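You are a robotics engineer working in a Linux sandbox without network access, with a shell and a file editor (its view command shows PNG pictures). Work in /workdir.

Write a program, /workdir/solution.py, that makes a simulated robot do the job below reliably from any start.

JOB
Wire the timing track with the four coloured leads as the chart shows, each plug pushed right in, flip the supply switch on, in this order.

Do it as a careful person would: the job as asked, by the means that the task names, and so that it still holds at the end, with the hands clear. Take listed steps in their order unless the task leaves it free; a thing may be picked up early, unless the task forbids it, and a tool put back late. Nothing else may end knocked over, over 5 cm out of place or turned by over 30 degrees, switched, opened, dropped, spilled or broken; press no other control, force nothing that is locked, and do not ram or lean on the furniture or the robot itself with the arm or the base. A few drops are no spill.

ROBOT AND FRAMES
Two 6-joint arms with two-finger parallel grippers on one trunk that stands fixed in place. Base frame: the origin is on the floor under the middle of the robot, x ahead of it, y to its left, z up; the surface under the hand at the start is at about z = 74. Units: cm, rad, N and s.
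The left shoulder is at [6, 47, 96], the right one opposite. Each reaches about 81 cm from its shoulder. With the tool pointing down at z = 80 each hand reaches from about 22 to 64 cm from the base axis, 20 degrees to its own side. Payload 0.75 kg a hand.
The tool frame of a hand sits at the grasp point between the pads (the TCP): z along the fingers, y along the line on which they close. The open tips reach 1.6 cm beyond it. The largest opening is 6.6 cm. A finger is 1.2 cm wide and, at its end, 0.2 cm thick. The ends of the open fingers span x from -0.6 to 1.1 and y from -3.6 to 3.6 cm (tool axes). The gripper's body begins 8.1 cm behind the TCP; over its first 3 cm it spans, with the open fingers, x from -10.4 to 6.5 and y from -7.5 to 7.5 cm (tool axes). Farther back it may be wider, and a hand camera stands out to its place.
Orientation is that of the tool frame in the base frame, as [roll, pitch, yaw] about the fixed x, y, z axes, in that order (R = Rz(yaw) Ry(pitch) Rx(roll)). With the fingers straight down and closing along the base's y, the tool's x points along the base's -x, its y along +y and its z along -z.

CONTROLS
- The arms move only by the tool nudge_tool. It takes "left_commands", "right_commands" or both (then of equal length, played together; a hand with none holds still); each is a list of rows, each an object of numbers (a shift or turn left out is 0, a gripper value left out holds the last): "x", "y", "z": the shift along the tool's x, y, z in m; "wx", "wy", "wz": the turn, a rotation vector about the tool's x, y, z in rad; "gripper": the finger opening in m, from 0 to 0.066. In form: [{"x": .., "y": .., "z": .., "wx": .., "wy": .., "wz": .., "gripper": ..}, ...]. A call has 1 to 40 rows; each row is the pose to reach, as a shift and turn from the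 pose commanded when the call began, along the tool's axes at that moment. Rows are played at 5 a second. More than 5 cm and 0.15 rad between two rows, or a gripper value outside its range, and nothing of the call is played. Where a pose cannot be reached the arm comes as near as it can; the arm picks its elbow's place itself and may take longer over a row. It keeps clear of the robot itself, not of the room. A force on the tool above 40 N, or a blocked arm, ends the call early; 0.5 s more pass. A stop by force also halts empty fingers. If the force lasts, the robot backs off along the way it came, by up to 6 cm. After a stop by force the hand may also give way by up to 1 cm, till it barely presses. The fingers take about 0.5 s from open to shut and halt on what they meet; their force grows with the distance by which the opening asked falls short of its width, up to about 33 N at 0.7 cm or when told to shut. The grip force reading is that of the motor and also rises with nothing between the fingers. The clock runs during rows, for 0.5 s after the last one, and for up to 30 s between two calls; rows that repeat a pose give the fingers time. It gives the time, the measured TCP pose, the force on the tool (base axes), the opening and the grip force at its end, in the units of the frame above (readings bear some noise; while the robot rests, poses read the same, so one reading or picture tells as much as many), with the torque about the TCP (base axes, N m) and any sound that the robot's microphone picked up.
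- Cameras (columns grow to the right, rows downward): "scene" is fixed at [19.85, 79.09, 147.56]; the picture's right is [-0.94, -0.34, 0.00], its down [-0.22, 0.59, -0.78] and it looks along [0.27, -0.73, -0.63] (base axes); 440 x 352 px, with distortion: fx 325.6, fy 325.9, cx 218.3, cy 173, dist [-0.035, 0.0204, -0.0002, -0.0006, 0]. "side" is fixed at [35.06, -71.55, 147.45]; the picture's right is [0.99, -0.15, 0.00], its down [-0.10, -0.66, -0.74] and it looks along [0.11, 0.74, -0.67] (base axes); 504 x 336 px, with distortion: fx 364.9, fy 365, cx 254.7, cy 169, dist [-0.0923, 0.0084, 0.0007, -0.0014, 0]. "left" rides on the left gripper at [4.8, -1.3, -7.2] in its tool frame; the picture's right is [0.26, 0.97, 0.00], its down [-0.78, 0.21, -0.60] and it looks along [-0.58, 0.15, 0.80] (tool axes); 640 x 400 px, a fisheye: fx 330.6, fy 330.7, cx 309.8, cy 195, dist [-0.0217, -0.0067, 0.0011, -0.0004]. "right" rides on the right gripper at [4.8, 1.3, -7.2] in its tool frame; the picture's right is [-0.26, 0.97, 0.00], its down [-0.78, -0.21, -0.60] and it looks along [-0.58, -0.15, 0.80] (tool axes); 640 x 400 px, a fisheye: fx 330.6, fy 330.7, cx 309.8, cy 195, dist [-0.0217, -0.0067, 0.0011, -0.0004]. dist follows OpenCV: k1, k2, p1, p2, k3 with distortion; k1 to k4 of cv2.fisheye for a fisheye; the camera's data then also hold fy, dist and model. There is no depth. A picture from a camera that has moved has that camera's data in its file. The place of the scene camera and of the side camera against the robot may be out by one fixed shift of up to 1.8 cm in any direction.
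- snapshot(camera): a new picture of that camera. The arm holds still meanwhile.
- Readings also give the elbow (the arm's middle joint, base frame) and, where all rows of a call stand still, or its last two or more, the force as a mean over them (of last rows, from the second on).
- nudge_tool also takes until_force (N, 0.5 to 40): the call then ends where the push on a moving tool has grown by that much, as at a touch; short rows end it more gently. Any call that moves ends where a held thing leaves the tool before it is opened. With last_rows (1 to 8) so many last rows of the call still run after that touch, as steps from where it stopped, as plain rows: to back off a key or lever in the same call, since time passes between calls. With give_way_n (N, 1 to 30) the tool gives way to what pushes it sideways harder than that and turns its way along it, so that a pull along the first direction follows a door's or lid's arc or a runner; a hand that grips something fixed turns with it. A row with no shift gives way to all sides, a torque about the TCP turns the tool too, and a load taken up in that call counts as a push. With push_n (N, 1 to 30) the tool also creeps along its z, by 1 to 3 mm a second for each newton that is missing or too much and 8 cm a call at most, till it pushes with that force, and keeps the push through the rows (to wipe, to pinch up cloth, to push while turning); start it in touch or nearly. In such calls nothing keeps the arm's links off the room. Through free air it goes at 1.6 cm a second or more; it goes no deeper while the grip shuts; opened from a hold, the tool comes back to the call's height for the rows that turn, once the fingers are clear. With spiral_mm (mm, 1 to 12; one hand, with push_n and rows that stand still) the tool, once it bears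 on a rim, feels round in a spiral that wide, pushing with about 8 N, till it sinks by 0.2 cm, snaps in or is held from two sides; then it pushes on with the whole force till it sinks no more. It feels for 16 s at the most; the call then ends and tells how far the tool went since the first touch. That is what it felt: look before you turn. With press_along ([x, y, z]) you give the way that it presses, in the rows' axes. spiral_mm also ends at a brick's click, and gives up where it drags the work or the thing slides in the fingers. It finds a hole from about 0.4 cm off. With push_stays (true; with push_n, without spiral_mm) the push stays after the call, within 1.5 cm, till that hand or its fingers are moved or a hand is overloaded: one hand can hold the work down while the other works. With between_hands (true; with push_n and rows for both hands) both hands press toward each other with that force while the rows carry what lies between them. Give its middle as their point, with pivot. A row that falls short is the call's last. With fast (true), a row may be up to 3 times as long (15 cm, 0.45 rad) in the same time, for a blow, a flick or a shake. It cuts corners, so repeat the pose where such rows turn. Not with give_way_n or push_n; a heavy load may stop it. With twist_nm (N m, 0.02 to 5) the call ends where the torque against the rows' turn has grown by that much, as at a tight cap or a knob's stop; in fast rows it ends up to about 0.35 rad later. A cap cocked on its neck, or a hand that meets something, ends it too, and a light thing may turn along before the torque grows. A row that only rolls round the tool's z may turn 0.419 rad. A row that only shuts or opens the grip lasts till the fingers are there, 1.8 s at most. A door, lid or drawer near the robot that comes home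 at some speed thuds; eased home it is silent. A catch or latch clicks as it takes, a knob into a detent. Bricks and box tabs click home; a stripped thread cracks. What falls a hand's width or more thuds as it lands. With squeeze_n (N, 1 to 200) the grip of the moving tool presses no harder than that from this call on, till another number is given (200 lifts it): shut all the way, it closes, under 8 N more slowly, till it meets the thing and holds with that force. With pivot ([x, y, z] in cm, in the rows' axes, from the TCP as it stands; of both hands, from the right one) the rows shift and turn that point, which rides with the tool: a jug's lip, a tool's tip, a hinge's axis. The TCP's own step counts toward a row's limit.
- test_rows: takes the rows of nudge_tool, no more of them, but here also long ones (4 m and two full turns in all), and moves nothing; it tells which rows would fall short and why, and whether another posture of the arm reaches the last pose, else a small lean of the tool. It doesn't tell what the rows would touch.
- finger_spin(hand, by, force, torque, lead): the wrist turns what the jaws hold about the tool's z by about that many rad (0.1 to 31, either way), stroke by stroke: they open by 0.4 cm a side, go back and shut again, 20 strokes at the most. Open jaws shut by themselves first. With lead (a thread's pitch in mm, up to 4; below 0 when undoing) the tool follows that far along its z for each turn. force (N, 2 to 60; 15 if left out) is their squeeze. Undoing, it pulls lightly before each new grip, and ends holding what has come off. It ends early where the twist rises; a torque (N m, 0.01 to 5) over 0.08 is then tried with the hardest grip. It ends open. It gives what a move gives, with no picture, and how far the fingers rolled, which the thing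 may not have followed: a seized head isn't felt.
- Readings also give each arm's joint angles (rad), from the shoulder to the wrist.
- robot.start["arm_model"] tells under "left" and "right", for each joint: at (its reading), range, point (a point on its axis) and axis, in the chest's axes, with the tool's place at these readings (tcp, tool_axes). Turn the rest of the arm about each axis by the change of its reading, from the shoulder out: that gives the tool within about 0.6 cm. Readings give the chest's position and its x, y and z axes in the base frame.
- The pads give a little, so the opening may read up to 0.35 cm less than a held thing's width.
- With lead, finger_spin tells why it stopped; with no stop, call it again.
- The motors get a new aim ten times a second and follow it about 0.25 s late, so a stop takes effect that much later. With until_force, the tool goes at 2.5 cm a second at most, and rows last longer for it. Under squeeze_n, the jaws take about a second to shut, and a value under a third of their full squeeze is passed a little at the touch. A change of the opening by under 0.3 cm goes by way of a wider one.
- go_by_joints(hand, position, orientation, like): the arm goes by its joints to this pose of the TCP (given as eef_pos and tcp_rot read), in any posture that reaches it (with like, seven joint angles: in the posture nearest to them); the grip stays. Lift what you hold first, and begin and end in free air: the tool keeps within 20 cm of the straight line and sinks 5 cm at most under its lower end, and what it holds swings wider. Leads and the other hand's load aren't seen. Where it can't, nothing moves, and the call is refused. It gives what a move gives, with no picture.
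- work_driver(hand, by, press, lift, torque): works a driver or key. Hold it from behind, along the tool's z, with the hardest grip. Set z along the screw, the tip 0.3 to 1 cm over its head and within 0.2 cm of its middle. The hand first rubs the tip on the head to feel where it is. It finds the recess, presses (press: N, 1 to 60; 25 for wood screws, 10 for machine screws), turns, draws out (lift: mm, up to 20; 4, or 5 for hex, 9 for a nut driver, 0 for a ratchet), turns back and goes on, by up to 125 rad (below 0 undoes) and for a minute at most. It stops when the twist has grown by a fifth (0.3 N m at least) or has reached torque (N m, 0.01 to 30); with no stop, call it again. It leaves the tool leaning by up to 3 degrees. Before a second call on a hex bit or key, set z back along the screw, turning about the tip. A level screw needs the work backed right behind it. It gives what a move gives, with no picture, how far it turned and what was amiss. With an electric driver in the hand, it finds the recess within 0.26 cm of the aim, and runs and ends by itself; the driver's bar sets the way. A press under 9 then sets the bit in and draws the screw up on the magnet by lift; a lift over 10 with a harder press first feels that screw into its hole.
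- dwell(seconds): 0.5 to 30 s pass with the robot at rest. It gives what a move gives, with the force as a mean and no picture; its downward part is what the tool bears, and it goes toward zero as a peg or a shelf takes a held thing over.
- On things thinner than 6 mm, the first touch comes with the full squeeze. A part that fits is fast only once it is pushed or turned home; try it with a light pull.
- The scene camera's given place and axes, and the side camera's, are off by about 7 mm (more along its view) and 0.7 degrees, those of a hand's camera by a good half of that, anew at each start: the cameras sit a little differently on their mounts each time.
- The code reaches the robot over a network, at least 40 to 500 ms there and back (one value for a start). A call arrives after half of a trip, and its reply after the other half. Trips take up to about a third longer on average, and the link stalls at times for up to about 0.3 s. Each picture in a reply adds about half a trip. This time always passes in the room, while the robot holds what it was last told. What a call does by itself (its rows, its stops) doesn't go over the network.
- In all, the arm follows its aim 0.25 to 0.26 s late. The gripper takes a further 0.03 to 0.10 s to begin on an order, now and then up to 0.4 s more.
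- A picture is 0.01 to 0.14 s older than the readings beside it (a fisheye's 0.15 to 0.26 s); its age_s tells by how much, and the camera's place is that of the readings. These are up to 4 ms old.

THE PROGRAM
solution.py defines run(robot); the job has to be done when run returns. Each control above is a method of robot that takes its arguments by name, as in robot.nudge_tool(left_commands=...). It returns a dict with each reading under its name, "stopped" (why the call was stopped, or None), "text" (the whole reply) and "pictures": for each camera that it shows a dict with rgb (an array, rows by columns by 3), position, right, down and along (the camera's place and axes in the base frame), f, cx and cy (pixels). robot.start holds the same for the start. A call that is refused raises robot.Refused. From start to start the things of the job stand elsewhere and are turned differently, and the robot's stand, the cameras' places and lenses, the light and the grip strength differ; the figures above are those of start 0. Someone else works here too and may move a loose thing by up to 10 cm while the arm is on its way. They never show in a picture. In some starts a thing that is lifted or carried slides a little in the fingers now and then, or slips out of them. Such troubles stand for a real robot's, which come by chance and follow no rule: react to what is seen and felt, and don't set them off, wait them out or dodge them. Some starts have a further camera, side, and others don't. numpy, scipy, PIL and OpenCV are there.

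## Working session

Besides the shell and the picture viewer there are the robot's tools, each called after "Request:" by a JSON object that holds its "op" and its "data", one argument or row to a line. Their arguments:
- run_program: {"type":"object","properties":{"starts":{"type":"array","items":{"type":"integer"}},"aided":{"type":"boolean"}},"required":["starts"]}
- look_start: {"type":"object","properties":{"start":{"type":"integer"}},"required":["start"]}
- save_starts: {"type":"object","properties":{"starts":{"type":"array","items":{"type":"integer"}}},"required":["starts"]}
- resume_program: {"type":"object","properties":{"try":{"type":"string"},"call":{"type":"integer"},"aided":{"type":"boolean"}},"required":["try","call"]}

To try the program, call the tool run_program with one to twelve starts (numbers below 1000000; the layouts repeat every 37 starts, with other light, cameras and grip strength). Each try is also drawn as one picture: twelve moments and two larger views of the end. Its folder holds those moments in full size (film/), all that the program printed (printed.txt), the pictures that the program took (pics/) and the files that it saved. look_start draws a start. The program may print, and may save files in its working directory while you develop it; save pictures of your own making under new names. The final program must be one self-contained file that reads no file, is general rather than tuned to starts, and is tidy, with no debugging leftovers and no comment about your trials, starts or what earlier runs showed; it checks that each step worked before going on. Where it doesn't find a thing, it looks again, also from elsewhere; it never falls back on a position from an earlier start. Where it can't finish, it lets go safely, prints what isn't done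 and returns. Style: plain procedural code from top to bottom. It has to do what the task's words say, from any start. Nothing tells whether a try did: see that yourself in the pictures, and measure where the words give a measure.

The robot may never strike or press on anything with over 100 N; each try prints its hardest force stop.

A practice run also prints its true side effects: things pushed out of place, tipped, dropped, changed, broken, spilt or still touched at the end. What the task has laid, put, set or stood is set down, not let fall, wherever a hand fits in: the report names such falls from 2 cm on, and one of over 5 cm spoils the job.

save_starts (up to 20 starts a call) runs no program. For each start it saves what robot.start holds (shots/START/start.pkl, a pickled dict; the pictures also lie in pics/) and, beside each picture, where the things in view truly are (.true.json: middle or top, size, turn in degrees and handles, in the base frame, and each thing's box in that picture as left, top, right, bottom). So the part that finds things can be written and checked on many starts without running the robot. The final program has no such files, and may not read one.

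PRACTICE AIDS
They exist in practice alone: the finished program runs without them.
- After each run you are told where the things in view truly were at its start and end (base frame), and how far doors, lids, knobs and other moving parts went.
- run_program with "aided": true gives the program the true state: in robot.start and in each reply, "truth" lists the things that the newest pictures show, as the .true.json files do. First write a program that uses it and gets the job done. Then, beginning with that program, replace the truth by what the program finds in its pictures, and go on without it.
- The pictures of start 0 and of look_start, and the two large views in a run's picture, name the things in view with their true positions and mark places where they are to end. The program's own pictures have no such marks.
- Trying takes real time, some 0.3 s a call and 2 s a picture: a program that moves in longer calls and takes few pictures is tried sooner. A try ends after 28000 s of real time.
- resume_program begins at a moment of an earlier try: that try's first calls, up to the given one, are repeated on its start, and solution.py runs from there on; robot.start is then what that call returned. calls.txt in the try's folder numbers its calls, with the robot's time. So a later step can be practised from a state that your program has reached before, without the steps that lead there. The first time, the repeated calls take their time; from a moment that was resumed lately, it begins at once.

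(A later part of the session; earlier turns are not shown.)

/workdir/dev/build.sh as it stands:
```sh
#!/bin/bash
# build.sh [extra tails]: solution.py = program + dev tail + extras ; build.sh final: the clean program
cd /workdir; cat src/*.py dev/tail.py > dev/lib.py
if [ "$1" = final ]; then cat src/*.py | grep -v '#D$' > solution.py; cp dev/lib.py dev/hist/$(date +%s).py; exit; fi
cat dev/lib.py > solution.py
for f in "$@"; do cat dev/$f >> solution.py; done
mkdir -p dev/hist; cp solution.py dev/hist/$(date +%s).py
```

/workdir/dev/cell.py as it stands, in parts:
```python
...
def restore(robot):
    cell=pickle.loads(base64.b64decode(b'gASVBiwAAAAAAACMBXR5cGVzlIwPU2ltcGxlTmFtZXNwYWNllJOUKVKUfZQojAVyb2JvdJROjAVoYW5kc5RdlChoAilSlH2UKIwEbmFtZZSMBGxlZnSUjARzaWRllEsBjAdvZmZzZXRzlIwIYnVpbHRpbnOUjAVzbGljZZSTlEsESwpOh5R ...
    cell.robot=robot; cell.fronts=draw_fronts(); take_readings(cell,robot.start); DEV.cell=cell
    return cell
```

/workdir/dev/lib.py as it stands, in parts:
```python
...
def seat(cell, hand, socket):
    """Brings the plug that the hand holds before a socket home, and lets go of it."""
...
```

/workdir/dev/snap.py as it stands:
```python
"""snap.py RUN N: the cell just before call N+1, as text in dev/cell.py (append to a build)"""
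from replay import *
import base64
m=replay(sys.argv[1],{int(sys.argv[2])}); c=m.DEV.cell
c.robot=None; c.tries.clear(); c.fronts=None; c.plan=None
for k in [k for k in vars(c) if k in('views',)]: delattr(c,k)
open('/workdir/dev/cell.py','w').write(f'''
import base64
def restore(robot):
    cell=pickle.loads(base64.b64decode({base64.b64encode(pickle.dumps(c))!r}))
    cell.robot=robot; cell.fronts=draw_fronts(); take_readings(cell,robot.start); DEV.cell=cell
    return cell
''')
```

```bash
cd /workdir/dev; python3 snap.py 031_start150 156; cat > x7.py <<'E'
def main(robot):
    cell=restore(robot); hand=[h for h in cell.hands if h.load][0]
    seat(cell,hand,'DC OUT')
E
./build.sh cell.py x7.py
```

```text
(no output)
```

Request:
{"op": "resume_program", "data": {
  "try": "031_start150",
  "call": 156
}}

```text
start 150: the program ran to its end; ended at 306 s after 11 calls; force stops 0; side effects: none; picture: runs/033_start150/film.png
truly, at the start (base frame, cm): yellow lead middle [21.4, 6.4, 74.2]; yellow plug middle [21.5, 31.6, 74.6], turned 0.0 degrees; yellow plug middle [21.3, -18.9, 74.6], turned 0.0 degrees; black lead middle [28.1, 15.4, 74.2]; black plug middle [27.7, 40.4, 74.6], turned 1.0 degrees; black plug middle [28.5, -9.7, 74.6], turned 1.0 degrees; red lead middle [34.5, -5.1, 74.2]; red plug middle [33.0, 20.1, 74.6], turned 3.0 degrees; red plug middle [35.9, -30.3, 74.6], turned 3.0 degrees; green lead middle [45.2, 7.5, 74.2]; green plug middle [46.1, 32.8, 74.6], turned -2.0 degrees; green plug middle [44.3, -17.7, 74.6], turned -2.0 degrees; supply switch middle [54.1, -13.0, 81.5], turned to -12.0 degrees (shut -12.0, open 12.0)
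truly, at the end (base frame, cm): yellow lead middle [21.4, 6.4, 74.2]; yellow plug middle [21.5, 31.6, 74.6], turned 0.0 degrees; yellow plug middle [21.3, -18.9, 74.6], turned 0.0 degrees; black lead middle [34.3, 3.6, 75.1]; black plug middle [28.5, 27.6, 74.7], turned 5.0 degrees; black plug middle [48.5, -13.0, 78.1], turned 86.0 degrees; red lead middle [41.2, -8.9, 75.8]; red plug middle [48.7, 10.4, 78.0], turned -91.0 degrees; red plug middle [50.2, -27.5, 78.0], turned 90.0 degrees; green lead middle [37.1, 27.0, 75.8]; green plug middle [50.2, 38.0, 78.0], turned -90.0 degrees; green plug middle [48.7, 15.2, 78.0], turned 88.0 degrees; supply switch middle [54.1, -13.0, 81.5], turned to -12.0 degrees (shut -12.0, open 12.0); playmat middle [53.5, -43.3, 76.0], its own corners [[46.8, -34.4, 74.5], [45.2, -51.7, 74.5], [57.9, -49.3, 74.5], [58.9, -34.4, 74.5]], 27% lying open; mat tray middle [53.5, -43.5, 75.7], turned -90.0 degrees; wiring chart middle [83.2, -0.2, 87.3], turned -86.0 degrees
truly, parts that move: supply switch turns from -12 (shut) to 12 (open) degrees: -12 at the start, -12 to -12 on the way, -12 at the end
```

```bash
cd /workdir; dev/tr 033_start150 0 99 'line|RES|Err|END'; dev/build.sh; tail -1 solution.py | cut -c1-60
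```

```text
 3 line [-0. 0.17 0.23]
 4 line [-0. 0.03 0.01]
 7 RESULT DC OUT right [-0.38 0.03 0.01] [0.52 -0.04 -0.06] [1.17 -0. -0.06] True
 11 END real 18 cpu 1 sim 306.00
        if DEV.cell: say('state',DEV.cell.state[:4],*[np.deg
```

Request:
{"op": "run_program", "data": {
  "starts": [222,223,226,228,231,232,234,235,236,238,239,240]
}}

```text
start 222: the program ran to its end; ended at 480 s after 322 calls; force stops 0; side effects: none; picture: runs/034_start222/film.png
truly, at the start (base frame, cm): yellow lead middle [30.1, -3.3, 74.2]; yellow plug middle [29.0, 21.9, 74.6], turned 3.0 degrees; yellow plug middle [31.3, -28.5, 74.6], turned 3.0 degrees; black lead middle [34.3, 14.4, 74.2]; black plug middle [32.6, 39.4, 74.6], turned 4.0 degrees; black plug middle [36.1, -10.6, 74.6], turned 4.0 degrees; red lead middle [48.9, 1.6, 74.2]; red plug middle [48.8, 26.9, 74.6], turned 0.0 degrees; red plug middle [49.0, -23.6, 74.6], turned 0.0 degrees; green lead middle [43.0, 11.1, 74.2]; green plug middle [39.8, 36.2, 74.6], turned 7.0 degrees; green plug middle [46.2, -13.9, 74.6], turned 7.0 degrees; supply switch middle [59.1, -13.0, 81.5], turned to -12.0 degrees (shut -12.0, open 12.0)
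truly, at the end (base frame, cm): yellow lead middle [41.9, 16.7, 75.8]; yellow plug middle [55.1, 26.5, 78.0], turned -90.0 degrees; yellow plug middle [53.7, 5.6, 78.0], turned 89.0 degrees; black lead middle [40.7, -5.7, 76.0]; black plug middle [53.5, 0.9, 78.0], turned -93.0 degrees; black plug middle [53.5, -13.0, 78.0], turned 87.0 degrees; red lead middle [46.1, -9.0, 75.8]; red plug middle [53.7, 10.4, 78.0], turned -90.0 degrees; red plug middle [55.2, -27.5, 78.0], turned 90.0 degrees; green lead middle [42.1, 26.9, 75.7]; green plug middle [55.2, 38.0, 78.0], turned -90.0 degrees; green plug middle [53.7, 15.2, 78.0], turned 90.0 degrees; supply switch middle [58.9, -13.0, 81.5], turned to 12.0 degrees (shut -12.0, open 12.0); playmat middle [58.5, -43.3, 76.0], its own corners [[51.8, -34.4, 74.5], [50.1, -51.7, 74.5], [62.9, -49.3, 74.5], [63.8, -34.4, 74.5]], 27% lying open; mat tray middle [58.5, -43.5, 75.7], turned -90.0 degrees
truly, parts that move: supply switch turns from -12 (shut) to 12 (open) degrees: -12 at the start, -12 to 12 on the way, 12 at the end

start 223: the program ran to its end; ended at 935 s after 490 calls; force stops 0; side effects: none; picture: runs/034_start223/film.png
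truly, at the start (base frame, cm): yellow lead middle [26.1, -4.7, 74.2]; yellow plug middle [27.1, 20.5, 74.6], turned -2.0 degrees; yellow plug middle [25.1, -29.9, 74.6], turned -2.0 degrees; black lead middle [31.6, 13.7, 74.2]; black plug middle [34.4, 38.6, 74.6], turned -6.0 degrees; black plug middle [28.8, -11.2, 74.6], turned -6.0 degrees; red lead middle [36.6, -4.7, 74.2]; red plug middle [36.0, 20.5, 74.6], turned 1.0 degrees; red plug middle [37.2, -29.9, 74.6], turned 1.0 degrees; green lead middle [41.6, 12.4, 74.2]; green plug middle [40.8, 37.6, 74.6], turned 2.0 degrees; green plug middle [42.4, -12.9, 74.6], turned 2.0 degrees; supply switch middle [54.1, -13.0, 81.5], turned to -12.0 degrees (shut -12.0, open 12.0)
truly, at the end (base frame, cm): yellow lead middle [43.0, 11.9, 76.1]; yellow plug middle [50.1, 26.5, 78.0], turned -89.0 degrees; yellow plug middle [48.7, 5.6, 78.0], turned 90.0 degrees; black lead middle [43.1, -7.3, 75.3]; black plug middle [48.5, 0.9, 78.1], turned 90.0 degrees; black plug middle [48.4, -13.0, 78.0], turned -75.0 degrees; red lead middle [42.5, -9.4, 76.0]; red plug middle [48.7, 10.4, 78.0], turned -89.0 degrees; red plug middle [50.2, -27.5, 78.0], turned 91.0 degrees; green lead middle [37.1, 27.0, 75.8]; green plug middle [50.2, 38.0, 78.0], turned -89.0 degrees; green plug middle [48.7, 15.2, 78.0], turned 90.0 degrees; supply switch middle [53.9, -13.0, 81.5], turned to 12.0 degrees (shut -12.0, open 12.0); playmat middle [53.5, -43.3, 76.0], its own corners [[46.8, -34.4, 74.5], [45.1, -51.7, 74.5], [57.9, -49.3, 74.5], [58.8, -34.4, 74.5]], 27% lying open; mat tray middle [53.5, -43.5, 75.7], turned -90.0 degrees
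truly, parts that move: supply switch turns from -12 (shut) to 12 (open) degrees: -12 at the start, -12 to 12 on the way, 12 at the end

start 226: the program ran to its end; ended at 525 s after 330 calls; force stops 0; side effects: none; picture: runs/034_start226/film.png
truly, at the start (base frame, cm): yellow lead middle [28.3, 4.9, 74.2]; yellow plug middle [30.8, 30.1, 74.6], turned -6.0 degrees; yellow plug middle [25.8, -20.2, 74.6], turned -6.0 degrees; black lead middle [34.9, 13.1, 74.2]; black plug middle [35.8, 38.1, 74.6], turned -2.0 degrees; black plug middle [33.9, -11.9, 74.6], turned -2.0 degrees; red lead middle [44.5, 11.1, 74.2]; red plug middle [48.4, 36.0, 74.6], turned -9.0 degrees; red plug middle [40.6, -13.9, 74.6], turned -9.0 degrees; green lead middle [49.2, 13.5, 74.2]; green plug middle [53.1, 38.4, 74.6], turned -9.0 degrees; green plug middle [45.3, -11.5, 74.6], turned -9.0 degrees; supply switch middle [59.1, -8.0, 81.5], turned to -12.0 degrees (shut -12.0, open 12.0)
truly, at the end (base frame, cm): yellow lead middle [41.9, 21.8, 75.8]; yellow plug middle [55.2, 31.5, 78.0], turned -91.0 degrees; yellow plug middle [53.7, 10.6, 78.0], turned 89.0 degrees; black lead middle [40.6, -1.1, 75.9]; black plug middle [53.4, 5.8, 78.1], turned -93.0 degrees; black plug middle [53.5, -8.0, 78.0], turned 86.0 degrees; red lead middle [46.0, -3.6, 75.7]; red plug middle [53.7, 15.4, 78.0], turned -91.0 degrees; red plug middle [55.2, -22.5, 78.0], turned 90.0 degrees; green lead middle [42.1, 31.8, 75.7]; green plug middle [55.1, 43.0, 78.0], turned -89.0 degrees; green plug middle [53.7, 20.2, 78.0], turned 89.0 degrees; supply switch middle [58.9, -8.0, 81.5], turned to 12.0 degrees (shut -12.0, open 12.0); playmat middle [58.5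, -38.3, 76.0], its own corners [[51.8, -29.4, 74.5], [50.1, -46.7, 74.5], [62.9, -44.3, 74.5], [63.8, -29.4, 74.5]], 27% lying open; mat tray middle [58.5, -38.5, 75.7], turned -90.0 degrees
truly, parts that move: supply switch turns from -12 (shut) to 12 (open) degrees: -12 at the start, -12 to 12 on the way, 12 at the end

start 228: the program ran to its end; ended at 660 s after 393 calls; force stops 0; side effects: none; picture: runs/034_start228/film.png
truly, at the start (base frame, cm): yellow lead middle [30.7, -14.8, 74.2]; yellow plug middle [27.0, 10.2, 74.6], turned 8.0 degrees; yellow plug middle [34.4, -39.8, 74.6], turned 8.0 degrees; black lead middle [34.6, 5.1, 74.2]; black plug middle [33.7, 30.1, 74.6], turned 2.0 degrees; black plug middle [35.5, -19.9, 74.6], turned 2.0 degrees; red lead middle [40.2, -3.6, 74.2]; red plug middle [44.9, 21.2, 74.6], turned -11.0 degrees; red plug middle [35.5, -28.5, 74.6], turned -11.0 degrees; green lead middle [47.2, -13.8, 74.2]; green plug middle [46.4, 11.4, 74.6], turned -2.0 degrees; green plug middle [49.7, -38.9, 74.6], turned 7.0 degrees; supply switch middle [54.1, -23.0, 81.5], turned to -12.0 degrees (shut -12.0, open 12.0)
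truly, at the end (base frame, cm): yellow lead middle [40.0, 3.4, 76.1]; yellow plug middle [50.2, 16.5, 78.0], turned -89.0 degrees; yellow plug middle [48.7, -4.4, 78.0], turned 93.0 degrees; black lead middle [42.5, -11.6, 75.6]; black plug middle [48.5, -9.1, 77.9], turned 90.0 degrees; black plug middle [48.5, -23.0, 78.1], turned 86.0 degrees; red lead middle [41.3, -19.0, 75.5]; red plug middle [48.7, 0.4, 78.0], turned -86.0 degrees; red plug middle [50.2, -37.5, 78.0], turned 90.0 degrees; green lead middle [39.8, 12.0, 75.9]; green plug middle [50.2, 28.0, 78.0], turned -89.0 degrees; green plug middle [48.7, 5.2, 78.0], turned -94.0 degrees; supply switch middle [54.0, -23.0, 81.5], turned to 12.0 degrees (shut -12.0, open 12.0); playmat middle [53.5, -53.3, 76.0], its own corners [[46.8, -44.4, 74.5], [45.2, -61.7, 74.5], [57.9, -59.3, 74.5], [58.9, -44.4, 74.5]], 27% lying open; mat tray middle [53.5, -53.5, 75.7], turned -90.0 degrees
truly, parts that move: supply switch turns from -12 (shut) to 12 (open) degrees: -12 at the start, -12 to 12 on the way, 12 at the end

start 231: the program ran to its end; ended at 498 s after 326 calls; force stops 0; side effects: none; picture: runs/034_start231/film.png
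truly, at the start (base frame, cm): yellow lead middle [29.2, -0.2, 74.2]; yellow plug middle [27.8, 25.1, 74.6], turned 3.0 degrees; yellow plug middle [30.6, -25.4, 74.6], turned 3.0 degrees; black lead middle [32.1, 11.5, 74.2]; black plug middle [28.1, 36.2, 74.6], turned 9.0 degrees; black plug middle [36.2, -13.2, 74.6], turned 9.0 degrees; red lead middle [41.3, -1.1, 74.2]; red plug middle [39.9, 24.1, 74.6], turned 3.0 degrees; red plug middle [42.7, -26.3, 74.6], turned 3.0 degrees; green lead middle [51.3, 12.1, 74.2]; green plug middle [54.0, 37.2, 74.6], turned -6.0 degrees; green plug middle [48.6, -13.0, 74.6], turned -6.0 degrees; supply switch middle [59.1, -13.0, 81.5], turned to -12.0 degrees (shut -12.0, open 12.0)
truly, at the end (base frame, cm): yellow lead middle [41.9, 16.8, 75.8]; yellow plug middle [55.1, 26.5, 78.0], turned -90.0 degrees; yellow plug middle [53.7, 5.7, 78.0], turned 89.0 degrees; black lead middle [40.7, -6.2, 76.0]; black plug middle [53.5, 0.9, 78.0], turned -93.0 degrees; black plug middle [53.5, -13.0, 78.0], turned 88.0 degrees; red lead middle [46.2, -8.9, 75.8]; red plug middle [53.7, 10.4, 78.0], turned -90.0 degrees; red plug middle [55.2, -27.5, 78.0], turned 89.0 degrees; green lead middle [42.1, 27.0, 75.7]; green plug middle [55.2, 38.0, 78.0], turned -89.0 degrees; green plug middle [53.7, 15.2, 78.0], turned 90.0 degrees; supply switch middle [59.0, -13.0, 81.5], turned to 12.0 degrees (shut -12.0, open 12.0); playmat middle [58.5, -43.3, 76.0], its own corners [[51.8, -34.4, 74.5], [50.2, -51.7, 74.5], [62.9, -49.3, 74.5], [63.9, -34.4, 74.5]], 27% lying open; mat tray middle [58.5, -43.5, 75.7], turned -90.0 degrees
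truly, parts that move: supply switch turns from -12 (shut) to 12 (open) degrees: -12 at the start, -12 to 12 on the way, 12 at the end

start 232: the program ran to its end; ended at 854 s after 582 calls; force stops 2, the hardest at 40 N; side effects: none; picture: runs/034_start232/film.png
truly, at the start (base frame, cm): yellow lead middle [29.0, 4.7, 74.2]; yellow plug middle [28.6, 29.9, 74.6], turned 1.0 degrees; yellow plug middle [29.5, -20.6, 74.6], turned 1.0 degrees; black lead middle [36.4, 14.5, 74.3]; black plug middle [30.9, 38.9, 74.6], turned 11.0 degrees; black plug middle [41.1, -10.1, 74.6], turned 12.0 degrees; red lead middle [36.8, 2.9, 74.2]; red plug middle [39.7, 28.0, 74.6], turned -6.0 degrees; red plug middle [33.9, -22.2, 74.6], turned -7.0 degrees; green lead middle [49.2, 13.0, 74.2]; green plug middle [53.0, 38.0, 74.6], turned -9.0 degrees; green plug middle [45.4, -12.0, 74.6], turned -9.0 degrees; supply switch middle [59.1, -13.0, 81.5], turned to -12.0 degrees (shut -12.0, open 12.0)
truly, at the end (base frame, cm): yellow lead middle [41.9, 16.8, 75.8]; yellow plug middle [55.2, 26.5, 78.0], turned -89.0 degrees; yellow plug middle [53.7, 5.6, 78.0], turned 89.0 degrees; black lead middle [41.2, -3.7, 75.8]; black plug middle [53.5, 0.8, 77.9], turned -91.0 degrees; black plug middle [53.4, -13.0, 78.1], turned -19.0 degrees; red lead middle [46.0, -9.8, 75.6]; red plug middle [53.6, 10.4, 78.0], turned -89.0 degrees; red plug middle [55.2, -27.4, 78.0], turned 89.0 degrees; green lead middle [42.1, 26.9, 75.7]; green plug middle [55.2, 38.0, 78.0], turned -90.0 degrees; green plug middle [53.7, 15.2, 78.0], turned 90.0 degrees; supply switch middle [58.9, -13.0, 81.5], turned to 12.0 degrees (shut -12.0, open 12.0);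 playmat middle [58.5, -43.3, 76.0], its own corners [[51.8, -34.4, 74.5], [50.1, -51.7, 74.5], [62.9, -49.3, 74.5], [63.8, -34.4, 74.5]], 27% lying open; mat tray middle [58.5, -43.5, 75.7], turned -90.0 degrees
truly, parts that move: supply switch turns from -12 (shut) to 12 (open) degrees: -12 at the start, -12 to 12 on the way, 12 at the end

start 234: the program ran to its end; ended at 6 s after 4 calls; force stops 0; side effects: none; picture: runs/034_start234/film.png
truly, at the start (base frame, cm): yellow lead middle [32.7, -5.0, 74.7]; yellow plug middle [32.2, 20.1, 74.6], turned -172.0 degrees; yellow plug middle [30.5, -30.0, 74.6], turned -8.0 degrees; black lead middle [30.2, 4.1, 74.2]; black plug middle [33.6, 28.7, 74.6], turned -7.0 degrees; black plug middle [26.6, -20.4, 74.6], turned -8.0 degrees; red lead middle [45.5, -3.8, 74.2]; red plug middle [41.3, 21.0, 74.6], turned 9.0 degrees; red plug middle [49.0, -28.8, 74.6], turned 3.0 degrees; green lead middle [50.8, -1.0, 74.3]; green plug middle [54.1, 23.5, 74.6], turned -2.0 degrees; green plug middle [42.3, -24.1, 74.6], turned -16.0 degrees; supply switch middle [59.1, -13.0, 81.5], turned to -12.0 degrees (shut -12.0, open 12.0)
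truly, at the end (base frame, cm): yellow lead middle [32.7, -5.0, 74.7]; yellow plug middle [32.2, 20.1, 74.6], turned -172.0 degrees; yellow plug middle [30.5, -30.0, 74.6], turned -8.0 degrees; black lead middle [30.2, 4.1, 74.2]; black plug middle [33.6, 28.7, 74.6], turned -7.0 degrees; black plug middle [26.6, -20.4, 74.6], turned -8.0 degrees; red lead middle [45.5, -3.8, 74.2]; red plug middle [41.3, 21.0, 74.6], turned 9.0 degrees; red plug middle [49.0, -28.8, 74.6], turned 3.0 degrees; green lead middle [50.8, -1.0, 74.3]; green plug middle [54.1, 23.5, 74.6], turned -2.0 degrees; green plug middle [42.3, -24.1, 74.6], turned -16.0 degrees; playmat middle [58.5, -43.3, 76.0], its own corners [[51.8, -34.4, 74.5], [50.1, -51.7, 74.5], [62.9, -49.3, 74.5], [63.8, -34.4, 74.5]], 27% lying open; mat tray middle [58.5, -43.5, 75.7], turned -90.0 degrees
truly, parts that move: supply switch turns from -12 (shut) to 12 (open) degrees: -12 at the start, -12 to -12 on the way, -12 at the end
Stopped, as the left arm doesn't reach that far. Not done: plug the green lead into START, plug the yellow lead into SPLIT, plug the green lead into 1, plug the red lead into 2, plug the yellow lead into 3, plug the black lead into DC IN, plug the black lead into DC OUT, plug the red lead into FINISH, switch the supply on.

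start 235: the program ran to its end; ended at 527 s after 328 calls; force stops 0; side effects: none; picture: runs/034_start235/film.png
truly, at the start (base frame, cm): yellow lead middle [27.9, 8.7, 74.2]; yellow plug middle [28.7, 33.9, 74.6], turned -2.0 degrees; yellow plug middle [27.1, -16.6, 74.6], turned -2.0 degrees; black lead middle [34.9, 12.7, 74.2]; black plug middle [38.9, 37.4, 74.6], turned -9.0 degrees; black plug middle [30.9, -12.0, 74.6], turned -9.0 degrees; red lead middle [36.5, -8.5, 74.2]; red plug middle [38.9, 16.7, 74.6], turned -6.0 degrees; red plug middle [34.1, -33.6, 74.6], turned -6.0 degrees; green lead middle [48.1, 12.5, 74.2]; green plug middle [45.2, 37.5, 74.6], turned 6.0 degrees; green plug middle [50.9, -12.6, 74.6], turned 6.0 degrees; supply switch middle [59.1, -13.0, 81.5], turned to -12.0 degrees (shut -12.0, open 12.0)
truly, at the end (base frame, cm): yellow lead middle [41.9, 16.8, 75.8]; yellow plug middle [55.2, 26.5, 78.0], turned -90.0 degrees; yellow plug middle [53.7, 5.6, 78.0], turned 88.0 degrees; black lead middle [40.6, -6.0, 76.0]; black plug middle [53.5, 0.9, 78.0], turned -94.0 degrees; black plug middle [53.5, -13.0, 78.0], turned 89.0 degrees; red lead middle [46.2, -8.9, 75.7]; red plug middle [53.7, 10.4, 78.0], turned -89.0 degrees; red plug middle [55.2, -27.5, 78.0], turned 90.0 degrees; green lead middle [42.2, 26.0, 75.7]; green plug middle [55.1, 38.0, 78.0], turned -90.0 degrees; green plug middle [53.7, 15.2, 78.0], turned 92.0 degrees; supply switch middle [58.9, -13.0, 81.5], turned to 12.0 degrees (shut -12.0, open 12.0); playmat middle [58.5, -43.3, 76.0], its own corners [[51.8, -34.4, 74.5], [50.1, -51.7, 74.5], [62.9, -49.3, 74.5], [63.8, -34.4, 74.5]], 27% lying open; mat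 tray middle [58.5, -43.5, 75.7], turned -90.0 degrees
truly, parts that move: supply switch turns from -12 (shut) to 12 (open) degrees: -12 at the start, -12 to 12 on the way, 12 at the end

start 236: the program ran to its end; ended at 577 s after 357 calls; force stops 0; side effects: none; picture: runs/034_start236/film.png
truly, at the start (base frame, cm): yellow lead middle [29.3, 1.5, 74.2]; yellow plug middle [28.7, 26.7, 74.6], turned 2.0 degrees; yellow plug middle [30.0, -23.8, 74.6], turned 2.0 degrees; black lead middle [35.0, 13.6, 74.2]; black plug middle [34.2, 38.6, 74.6], turned 2.0 degrees; black plug middle [35.8, -11.4, 74.6], turned 2.0 degrees; red lead middle [44.7, 3.7, 74.2]; red plug middle [50.1, 28.3, 74.6], turned -12.0 degrees; red plug middle [39.3, -21.0, 74.6], turned -12.0 degrees; green lead middle [46.2, 13.8, 74.3]; green plug middle [41.4, 38.5, 74.6], turned 11.0 degrees; green plug middle [51.2, -11.0, 74.6], turned 11.0 degrees; supply switch middle [59.1, -8.0, 81.5], turned to -12.0 degrees (shut -12.0, open 12.0)
truly, at the end (base frame, cm): yellow lead middle [41.9, 21.8, 75.8]; yellow plug middle [55.1, 31.5, 78.0], turned -90.0 degrees; yellow plug middle [53.7, 10.6, 78.0], turned 89.0 degrees; black lead middle [40.7, -1.1, 75.9]; black plug middle [53.5, 5.9, 78.0], turned -92.0 degrees; black plug middle [53.5, -8.0, 78.0], turned 87.0 degrees; red lead middle [46.1, -3.8, 75.7]; red plug middle [53.7, 15.4, 78.0], turned -90.0 degrees; red plug middle [55.1, -22.5, 78.0], turned 90.0 degrees; green lead middle [42.1, 32.0, 75.8]; green plug middle [55.2, 43.0, 78.0], turned -90.0 degrees; green plug middle [53.7, 20.2, 78.0], turned 90.0 degrees; supply switch middle [58.9, -8.0, 81.5], turned to 12.0 degrees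 (shut -12.0, open 12.0); playmat middle [58.5, -38.3, 76.0], its own corners [[51.8, -29.4, 74.5], [50.1, -46.7, 74.5], [62.9, -44.3, 74.5], [63.8, -29.4, 74.5]], 27% lying open; mat tray middle [58.5, -38.5, 75.7], turned -90.0 degrees
truly, parts that move: supply switch turns from -12 (shut) to 12 (open) degrees: -12 at the start, -12 to 12 on the way, 12 at the end

start 238: the program ran to its end; ended at 735 s after 492 calls; force stops 0; side effects: none; picture: runs/034_start238/film.png
truly, at the start (base frame, cm): yellow lead middle [25.1, 6.4, 74.2]; yellow plug middle [24.2, 31.6, 74.6], turned 2.0 degrees; yellow plug middle [26.1, -18.8, 74.6], turned 2.0 degrees; black lead middle [31.1, 15.1, 74.2]; black plug middle [35.4, 39.7, 74.6], turned -10.0 degrees; black plug middle [26.9, -9.6, 74.6], turned -10.0 degrees; red lead middle [38.1, -3.0, 74.2]; red plug middle [36.3, 22.2, 74.6], turned 4.0 degrees; red plug middle [39.9, -28.1, 74.6], turned 4.0 degrees; green lead middle [44.8, 14.2, 74.2]; green plug middle [47.5, 39.3, 74.6], turned -6.0 degrees; green plug middle [42.1, -10.9, 74.6], turned -6.0 degrees; supply switch middle [54.1, -13.0, 81.5], turned to -12.0 degrees (shut -12.0, open 12.0)
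truly, at the end (base frame, cm): yellow lead middle [36.9, 16.9, 75.8]; yellow plug middle [50.2, 26.5, 78.0], turned -90.0 degrees; yellow plug middle [48.7, 5.6, 78.0], turned 91.0 degrees; black lead middle [35.8, -4.0, 76.1]; black plug middle [48.5, 0.8, 78.0], turned 90.0 degrees; black plug middle [48.5, -12.9, 78.0], turned -90.0 degrees; red lead middle [41.2, -9.0, 75.8]; red plug middle [48.7, 10.4, 78.0], turned -90.0 degrees; red plug middle [50.2, -27.5, 78.0], turned 90.0 degrees; green lead middle [37.2, 26.0, 75.7]; green plug middle [50.1, 38.0, 78.0], turned -88.0 degrees; green plug middle [48.7, 15.2, 78.0], turned 91.0 degrees; supply switch middle [53.9, -13.0, 81.5], turned to 12.0 degrees (shut -12.0, open 12.0); playmat middle [53.5, -43.3, 76.0], its own corners [[46.8, -34.4, 74.5], [45.1, -51.7, 74.5], [57.9, -49.3, 74.5], [58.8, -34.4, 74.5]], 27% lying open; mat tray middle [53.5, -43.5, 75.7], turned -90.0 degrees
truly, parts that move: supply switch turns from -12 (shut) to 12 (open) degrees: -12 at the start, -12 to 12 on the way, 12 at the end

start 239: the program ran to its end; ended at 509 s after 336 calls; force stops 0; side effects: none; picture: runs/034_start239/film.png
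truly, at the start (base frame, cm): yellow lead middle [29.7, -3.7, 74.2]; yellow plug middle [26.1, 21.3, 74.6], turned 8.0 degrees; yellow plug middle [33.4, -28.7, 74.6], turned 8.0 degrees; black lead middle [34.8, 6.5, 74.2]; black plug middle [34.3, 31.5, 74.6], turned 1.0 degrees; black plug middle [35.4, -18.5, 74.6], turned 1.0 degrees; red lead middle [50.3, 13.6, 74.3]; red plug middle [54.7, 38.3, 74.6], turned -11.0 degrees; red plug middle [46.1, -10.9, 74.6], turned 0.0 degrees; green lead middle [47.4, 8.6, 74.2]; green plug middle [42.6, 33.3, 74.6], turned 11.0 degrees; green plug middle [52.4, -16.2, 74.6], turned 10.0 degrees; supply switch middle [59.1, -13.0, 81.5], turned to -12.0 degrees (shut -12.0, open 12.0)
truly, at the end (base frame, cm): yellow lead middle [41.9, 16.8, 75.8]; yellow plug middle [55.2, 26.5, 78.0], turned -90.0 degrees; yellow plug middle [53.7, 5.6, 78.0], turned 89.0 degrees; black lead middle [40.7, -5.5, 76.0]; black plug middle [53.5, 0.8, 78.0], turned -92.0 degrees; black plug middle [53.5, -13.0, 78.0], turned 88.0 degrees; red lead middle [46.3, -8.8, 75.6]; red plug middle [53.7, 10.4, 78.0], turned -89.0 degrees; red plug middle [55.2, -27.5, 78.0], turned 90.0 degrees; green lead middle [47.8, 21.6, 75.8]; green plug middle [55.1, 38.0, 78.0], turned -90.0 degrees; green plug middle [53.7, 15.2, 78.0], turned 86.0 degrees; supply switch middle [58.9, -13.0, 81.5], turned to 12.0 degrees (shut -12.0, open 12.0); playmat middle [58.5, -43.3, 76.0], its own corners [[51.8, -34.4, 74.5], [50.1, -51.7, 74.5], [62.9, -49.3, 74.5], [63.8, -34.4, 74.5]], 27% lying open; mat tray middle [58.5, -43.5, 75.7], turned -90.0 degrees
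truly, parts that move: supply switch turns from -12 (shut) to 12 (open) degrees: -12 at the start, -12 to 12 on the way, 12 at the end

start 240: the program ran to its end; ended at 646 s after 387 calls; force stops 0; side effects: none; picture: runs/034_start240/film.png
truly, at the start (base frame, cm): yellow lead middle [25.9, -7.6, 74.2]; yellow plug middle [25.0, 17.7, 74.6], turned 2.0 degrees; yellow plug middle [26.8, -32.8, 74.6], turned 2.0 degrees; black lead middle [34.9, 12.7, 74.2]; black plug middle [33.5, 37.7, 74.6], turned 3.0 degrees; black plug middle [36.3, -12.2, 74.6], turned 3.0 degrees; red lead middle [41.7, -2.3, 74.2]; red plug middle [42.7, 22.9, 74.6], turned -4.0 degrees; red plug middle [40.9, -27.4, 74.6], turned -2.0 degrees; green lead middle [46.6, 12.2, 74.2]; green plug middle [46.2, 37.3, 74.6], turned -5.0 degrees; green plug middle [45.9, -12.8, 74.6], turned -9.0 degrees; supply switch middle [54.1, -13.0, 81.5], turned to -12.0 degrees (shut -12.0, open 12.0); playmat middle [53.5, -43.3, 76.0], its own corners [[46.8, -34.4, 74.5], [45.1, -51.7, 74.5], [57.9, -49.3, 74.5], [58.8, -34.4, 74.5]], 27% lying open
truly, at the end (base frame, cm): yellow lead middle [36.9, 16.9, 75.8]; yellow plug middle [50.2, 26.5, 78.0], turned -90.0 degrees; yellow plug middle [48.7, 5.6, 78.0], turned 88.0 degrees; black lead middle [35.7, -5.3, 75.9]; black plug middle [48.5, 0.9, 78.0], turned -92.0 degrees; black plug middle [48.5, -13.0, 78.0], turned 89.0 degrees; red lead middle [41.2, -8.8, 75.8]; red plug middle [48.7, 10.4, 78.0], turned -90.0 degrees; red plug middle [50.2, -27.5, 78.0], turned 90.0 degrees; green lead middle [37.5, 27.7, 75.7]; green plug middle [50.2, 38.0, 78.0], turned -89.0 degrees; green plug middle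 [48.7, 15.2, 78.0], turned 90.0 degrees; supply switch middle [53.9, -13.0, 81.5], turned to 12.0 degrees (shut -12.0, open 12.0); playmat middle [53.5, -43.3, 76.0], its own corners [[46.8, -34.4, 74.5], [45.1, -51.7, 74.5], [57.9, -49.3, 74.5], [58.8, -34.4, 74.5]], 27% lying open; mat tray middle [53.5, -43.5, 75.7], turned -90.0 degrees
truly, parts that move: supply switch turns from -12 (shut) to 12 (open) degrees: -12 at the start, -12 to 12 on the way, 12 at the end
```

```bash
cd /workdir; dev/ss 034
```

```text
== 034_start222 22:FINISH.r 50:START.l 79:2.l 109:1/pull.l 129:1.l 159:DC OUT.r 189:DC IN.l 222:SPLIT.l 251:3/pull.l 271:3.l 322 END real 471 cpu 36 sim 480.30
== 034_start223 26:START.l 57:FINISH.r 85:1/pull.l 107:1/pull.l 129:1.l 158:2/pull.l 178:2.l 209:DC IN/pull.l 229:DC IN/pull.l 249:DC OUT/pull.l 271:DC OUT/pull.l 291:DC OUT/pull.l 311:SPLIT.l 341:DC IN.l 372:DC OUT/pull.r 391:DC OUT.r 420:3/pull.r 441:3.l 490 END real 797 cpu 57 sim 935.00
== 034_start226 22:START.l 53:FINISH.r 82:1/pull.l 102:1.l 130:2.l 161:DC OUT.r 192:DC IN/pull.l 214:DC IN.l 243:SPLIT.l 274:3.l 330 END real 488 cpu 37 sim 525.40
== 034_start228 26:START.l 55:FINISH.r 86:1.r 121:2/pull.r 144:2.r 179:DC OUT/pull.r 200:DC IN/pull.l 
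    210 ['heard: thud']
 220:DC OUT/pull.r 244:DC OUT.r 280:SPLIT.l 311:DC IN.l 341:3.r 393 END real 586 cpu 38 sim 659.80
== 034_start231 22:START.l 51:FINISH.r 82:1.l 110:2.l 139:DC OUT.r 169:DC IN/pull.l 188:DC IN.l 222:SPLIT.l 254:3/pull.l 273:3.l 326 END real 475 cpu 34 sim 497.90
== 034_start232 22:START.l 52:FINISH.r 80:1.l 112:2/pull.r 131:DC OUT.r 162:2/pull.r 183:2/pull.r 202:2/lay.r 222:2.l 253:DC IN.l 283:SPLIT.l 313:3/pull.l 
    324 ['heard: pop']
 
    325 SETBACK the left hand was stopped: stopped in row 12 (left hand): the force on the tool passed its limit at 40 N (the readings
 (354:40N) 369:DC OUT/pull.r 
    380 SETBACK the right hand is held back
 393:DC OUT/pull.l 
    405 ['heard: pop']
 433:DC OUT/lay.l 453:DC OUT.r 486:DC IN.l 516:3/pull.r 537:3.l 582 END real 812 cpu 65 sim 853.80
== 034_start234 4 END real 4 cpu 1 sim 6.20
== 034_start235 22:START.l 53:FINISH.r 82:1.l 113:2/pull.l 132:2.l 161:DC OUT.r 191:DC IN/pull.l 215:DC IN.l 248:SPLIT.l 277:3.l 328 END real 506 cpu 36 sim 526.70
== 034_start236 22:START.l 51:FINISH.r 79:1/pull.l 99:1.l 127:2/pull.l 148:2.l 176:DC OUT.r 206:DC IN/pull.l 227:DC IN.l 257:SPLIT.l 288:3/pull.l 307:3.l 357 END real 533 cpu 38 sim 576.50
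== 034_start238 24:START.l 53:FINISH.r 82:1.l 111:2/pull.l 132:2.l 161:DC OUT/pull.l 181:DC IN/pull.l 203:DC OUT.r 
    218 RESULT DC OUT right [-0.28 0.09 0.07] [0.03 0.06 0.03] [0.02 0.06 0.06] False
 
    227 RESULT DC OUT right [-0.17 0.03 0.11] [-0.02 0.06 0.09] [-0.02 0.06 0.12] False
 
    236 RESULT DC OUT right [-0.23 0.03 0.08] [-0.06 0.05 0.07] [-0.06 0.06 0.09] False
 
    244 RESULT DC OUT right [-0.19 0.06 0.12] [0.03 0.07 0.1] [0.03 0.08 0.11] False
 
    252 RESULT DC OUT right [-0.08 0.07 0.14] [0.09 0.07 0.13] [0.08 0.08 0.14] False
 
    259 RESULT DC OUT right [-0.23 0.07 0.08] [-0.03 0.05 0.1] [-0.03 0.05 0.12] False
 
    265 RESULT DC OUT right [-0.07 0.23 0.14] [0.07 0.42 -0.] [0.04 0.46 0.03] False
 
    266 SETBACK the plug doesn't go into DC OUT
 285:DC OUT.r 315:SPLIT.l 
    332 RESULT SPLIT left [-0.22 -0.07 0.05] [0.18 -0.21 0.12] [0.15 -0.23 0.08] False
 356:DC IN/pull.l 377:DC IN.l 407:3/pull.l 427:3/pull.l 447:3.l 492 END real 753 cpu 54 sim 735.40
== 034_start239 22:FINISH.r 50:START.l 81:2/pull.r 100:2.l 129:1.l 160:DC OUT/pull.r 179:DC OUT.r 208:DC IN.l 237:SPLIT.l 267:3/pull.l 287:3.l 336 END real 497 cpu 36 sim 509.20
== 034_start240 22:START.l 51:FINISH.r 80:1/pull.l 102:2.l 131:1/pull.l 151:1/pull.l 171:1.l 202:DC OUT.r 232:DC IN/pull.l 253:DC IN.l 283:SPLIT.l 312:3/pull.l 334:3.l 387 END real 575 cpu 38 sim 646.10
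```

```bash
cd /workdir; ls; wc -l src/*.py
```

```text
dev
pics
runs
shots
solution.py
src
start0
view
  199 src/a_model.py
  309 src/b_arm.py
  305 src/c_see.py
  150 src/d_plugs.py
  162 src/e_look.py
  326 src/f_work.py
  197 src/g_plan.py
   45 src/h_switch.py
 1693 total
```

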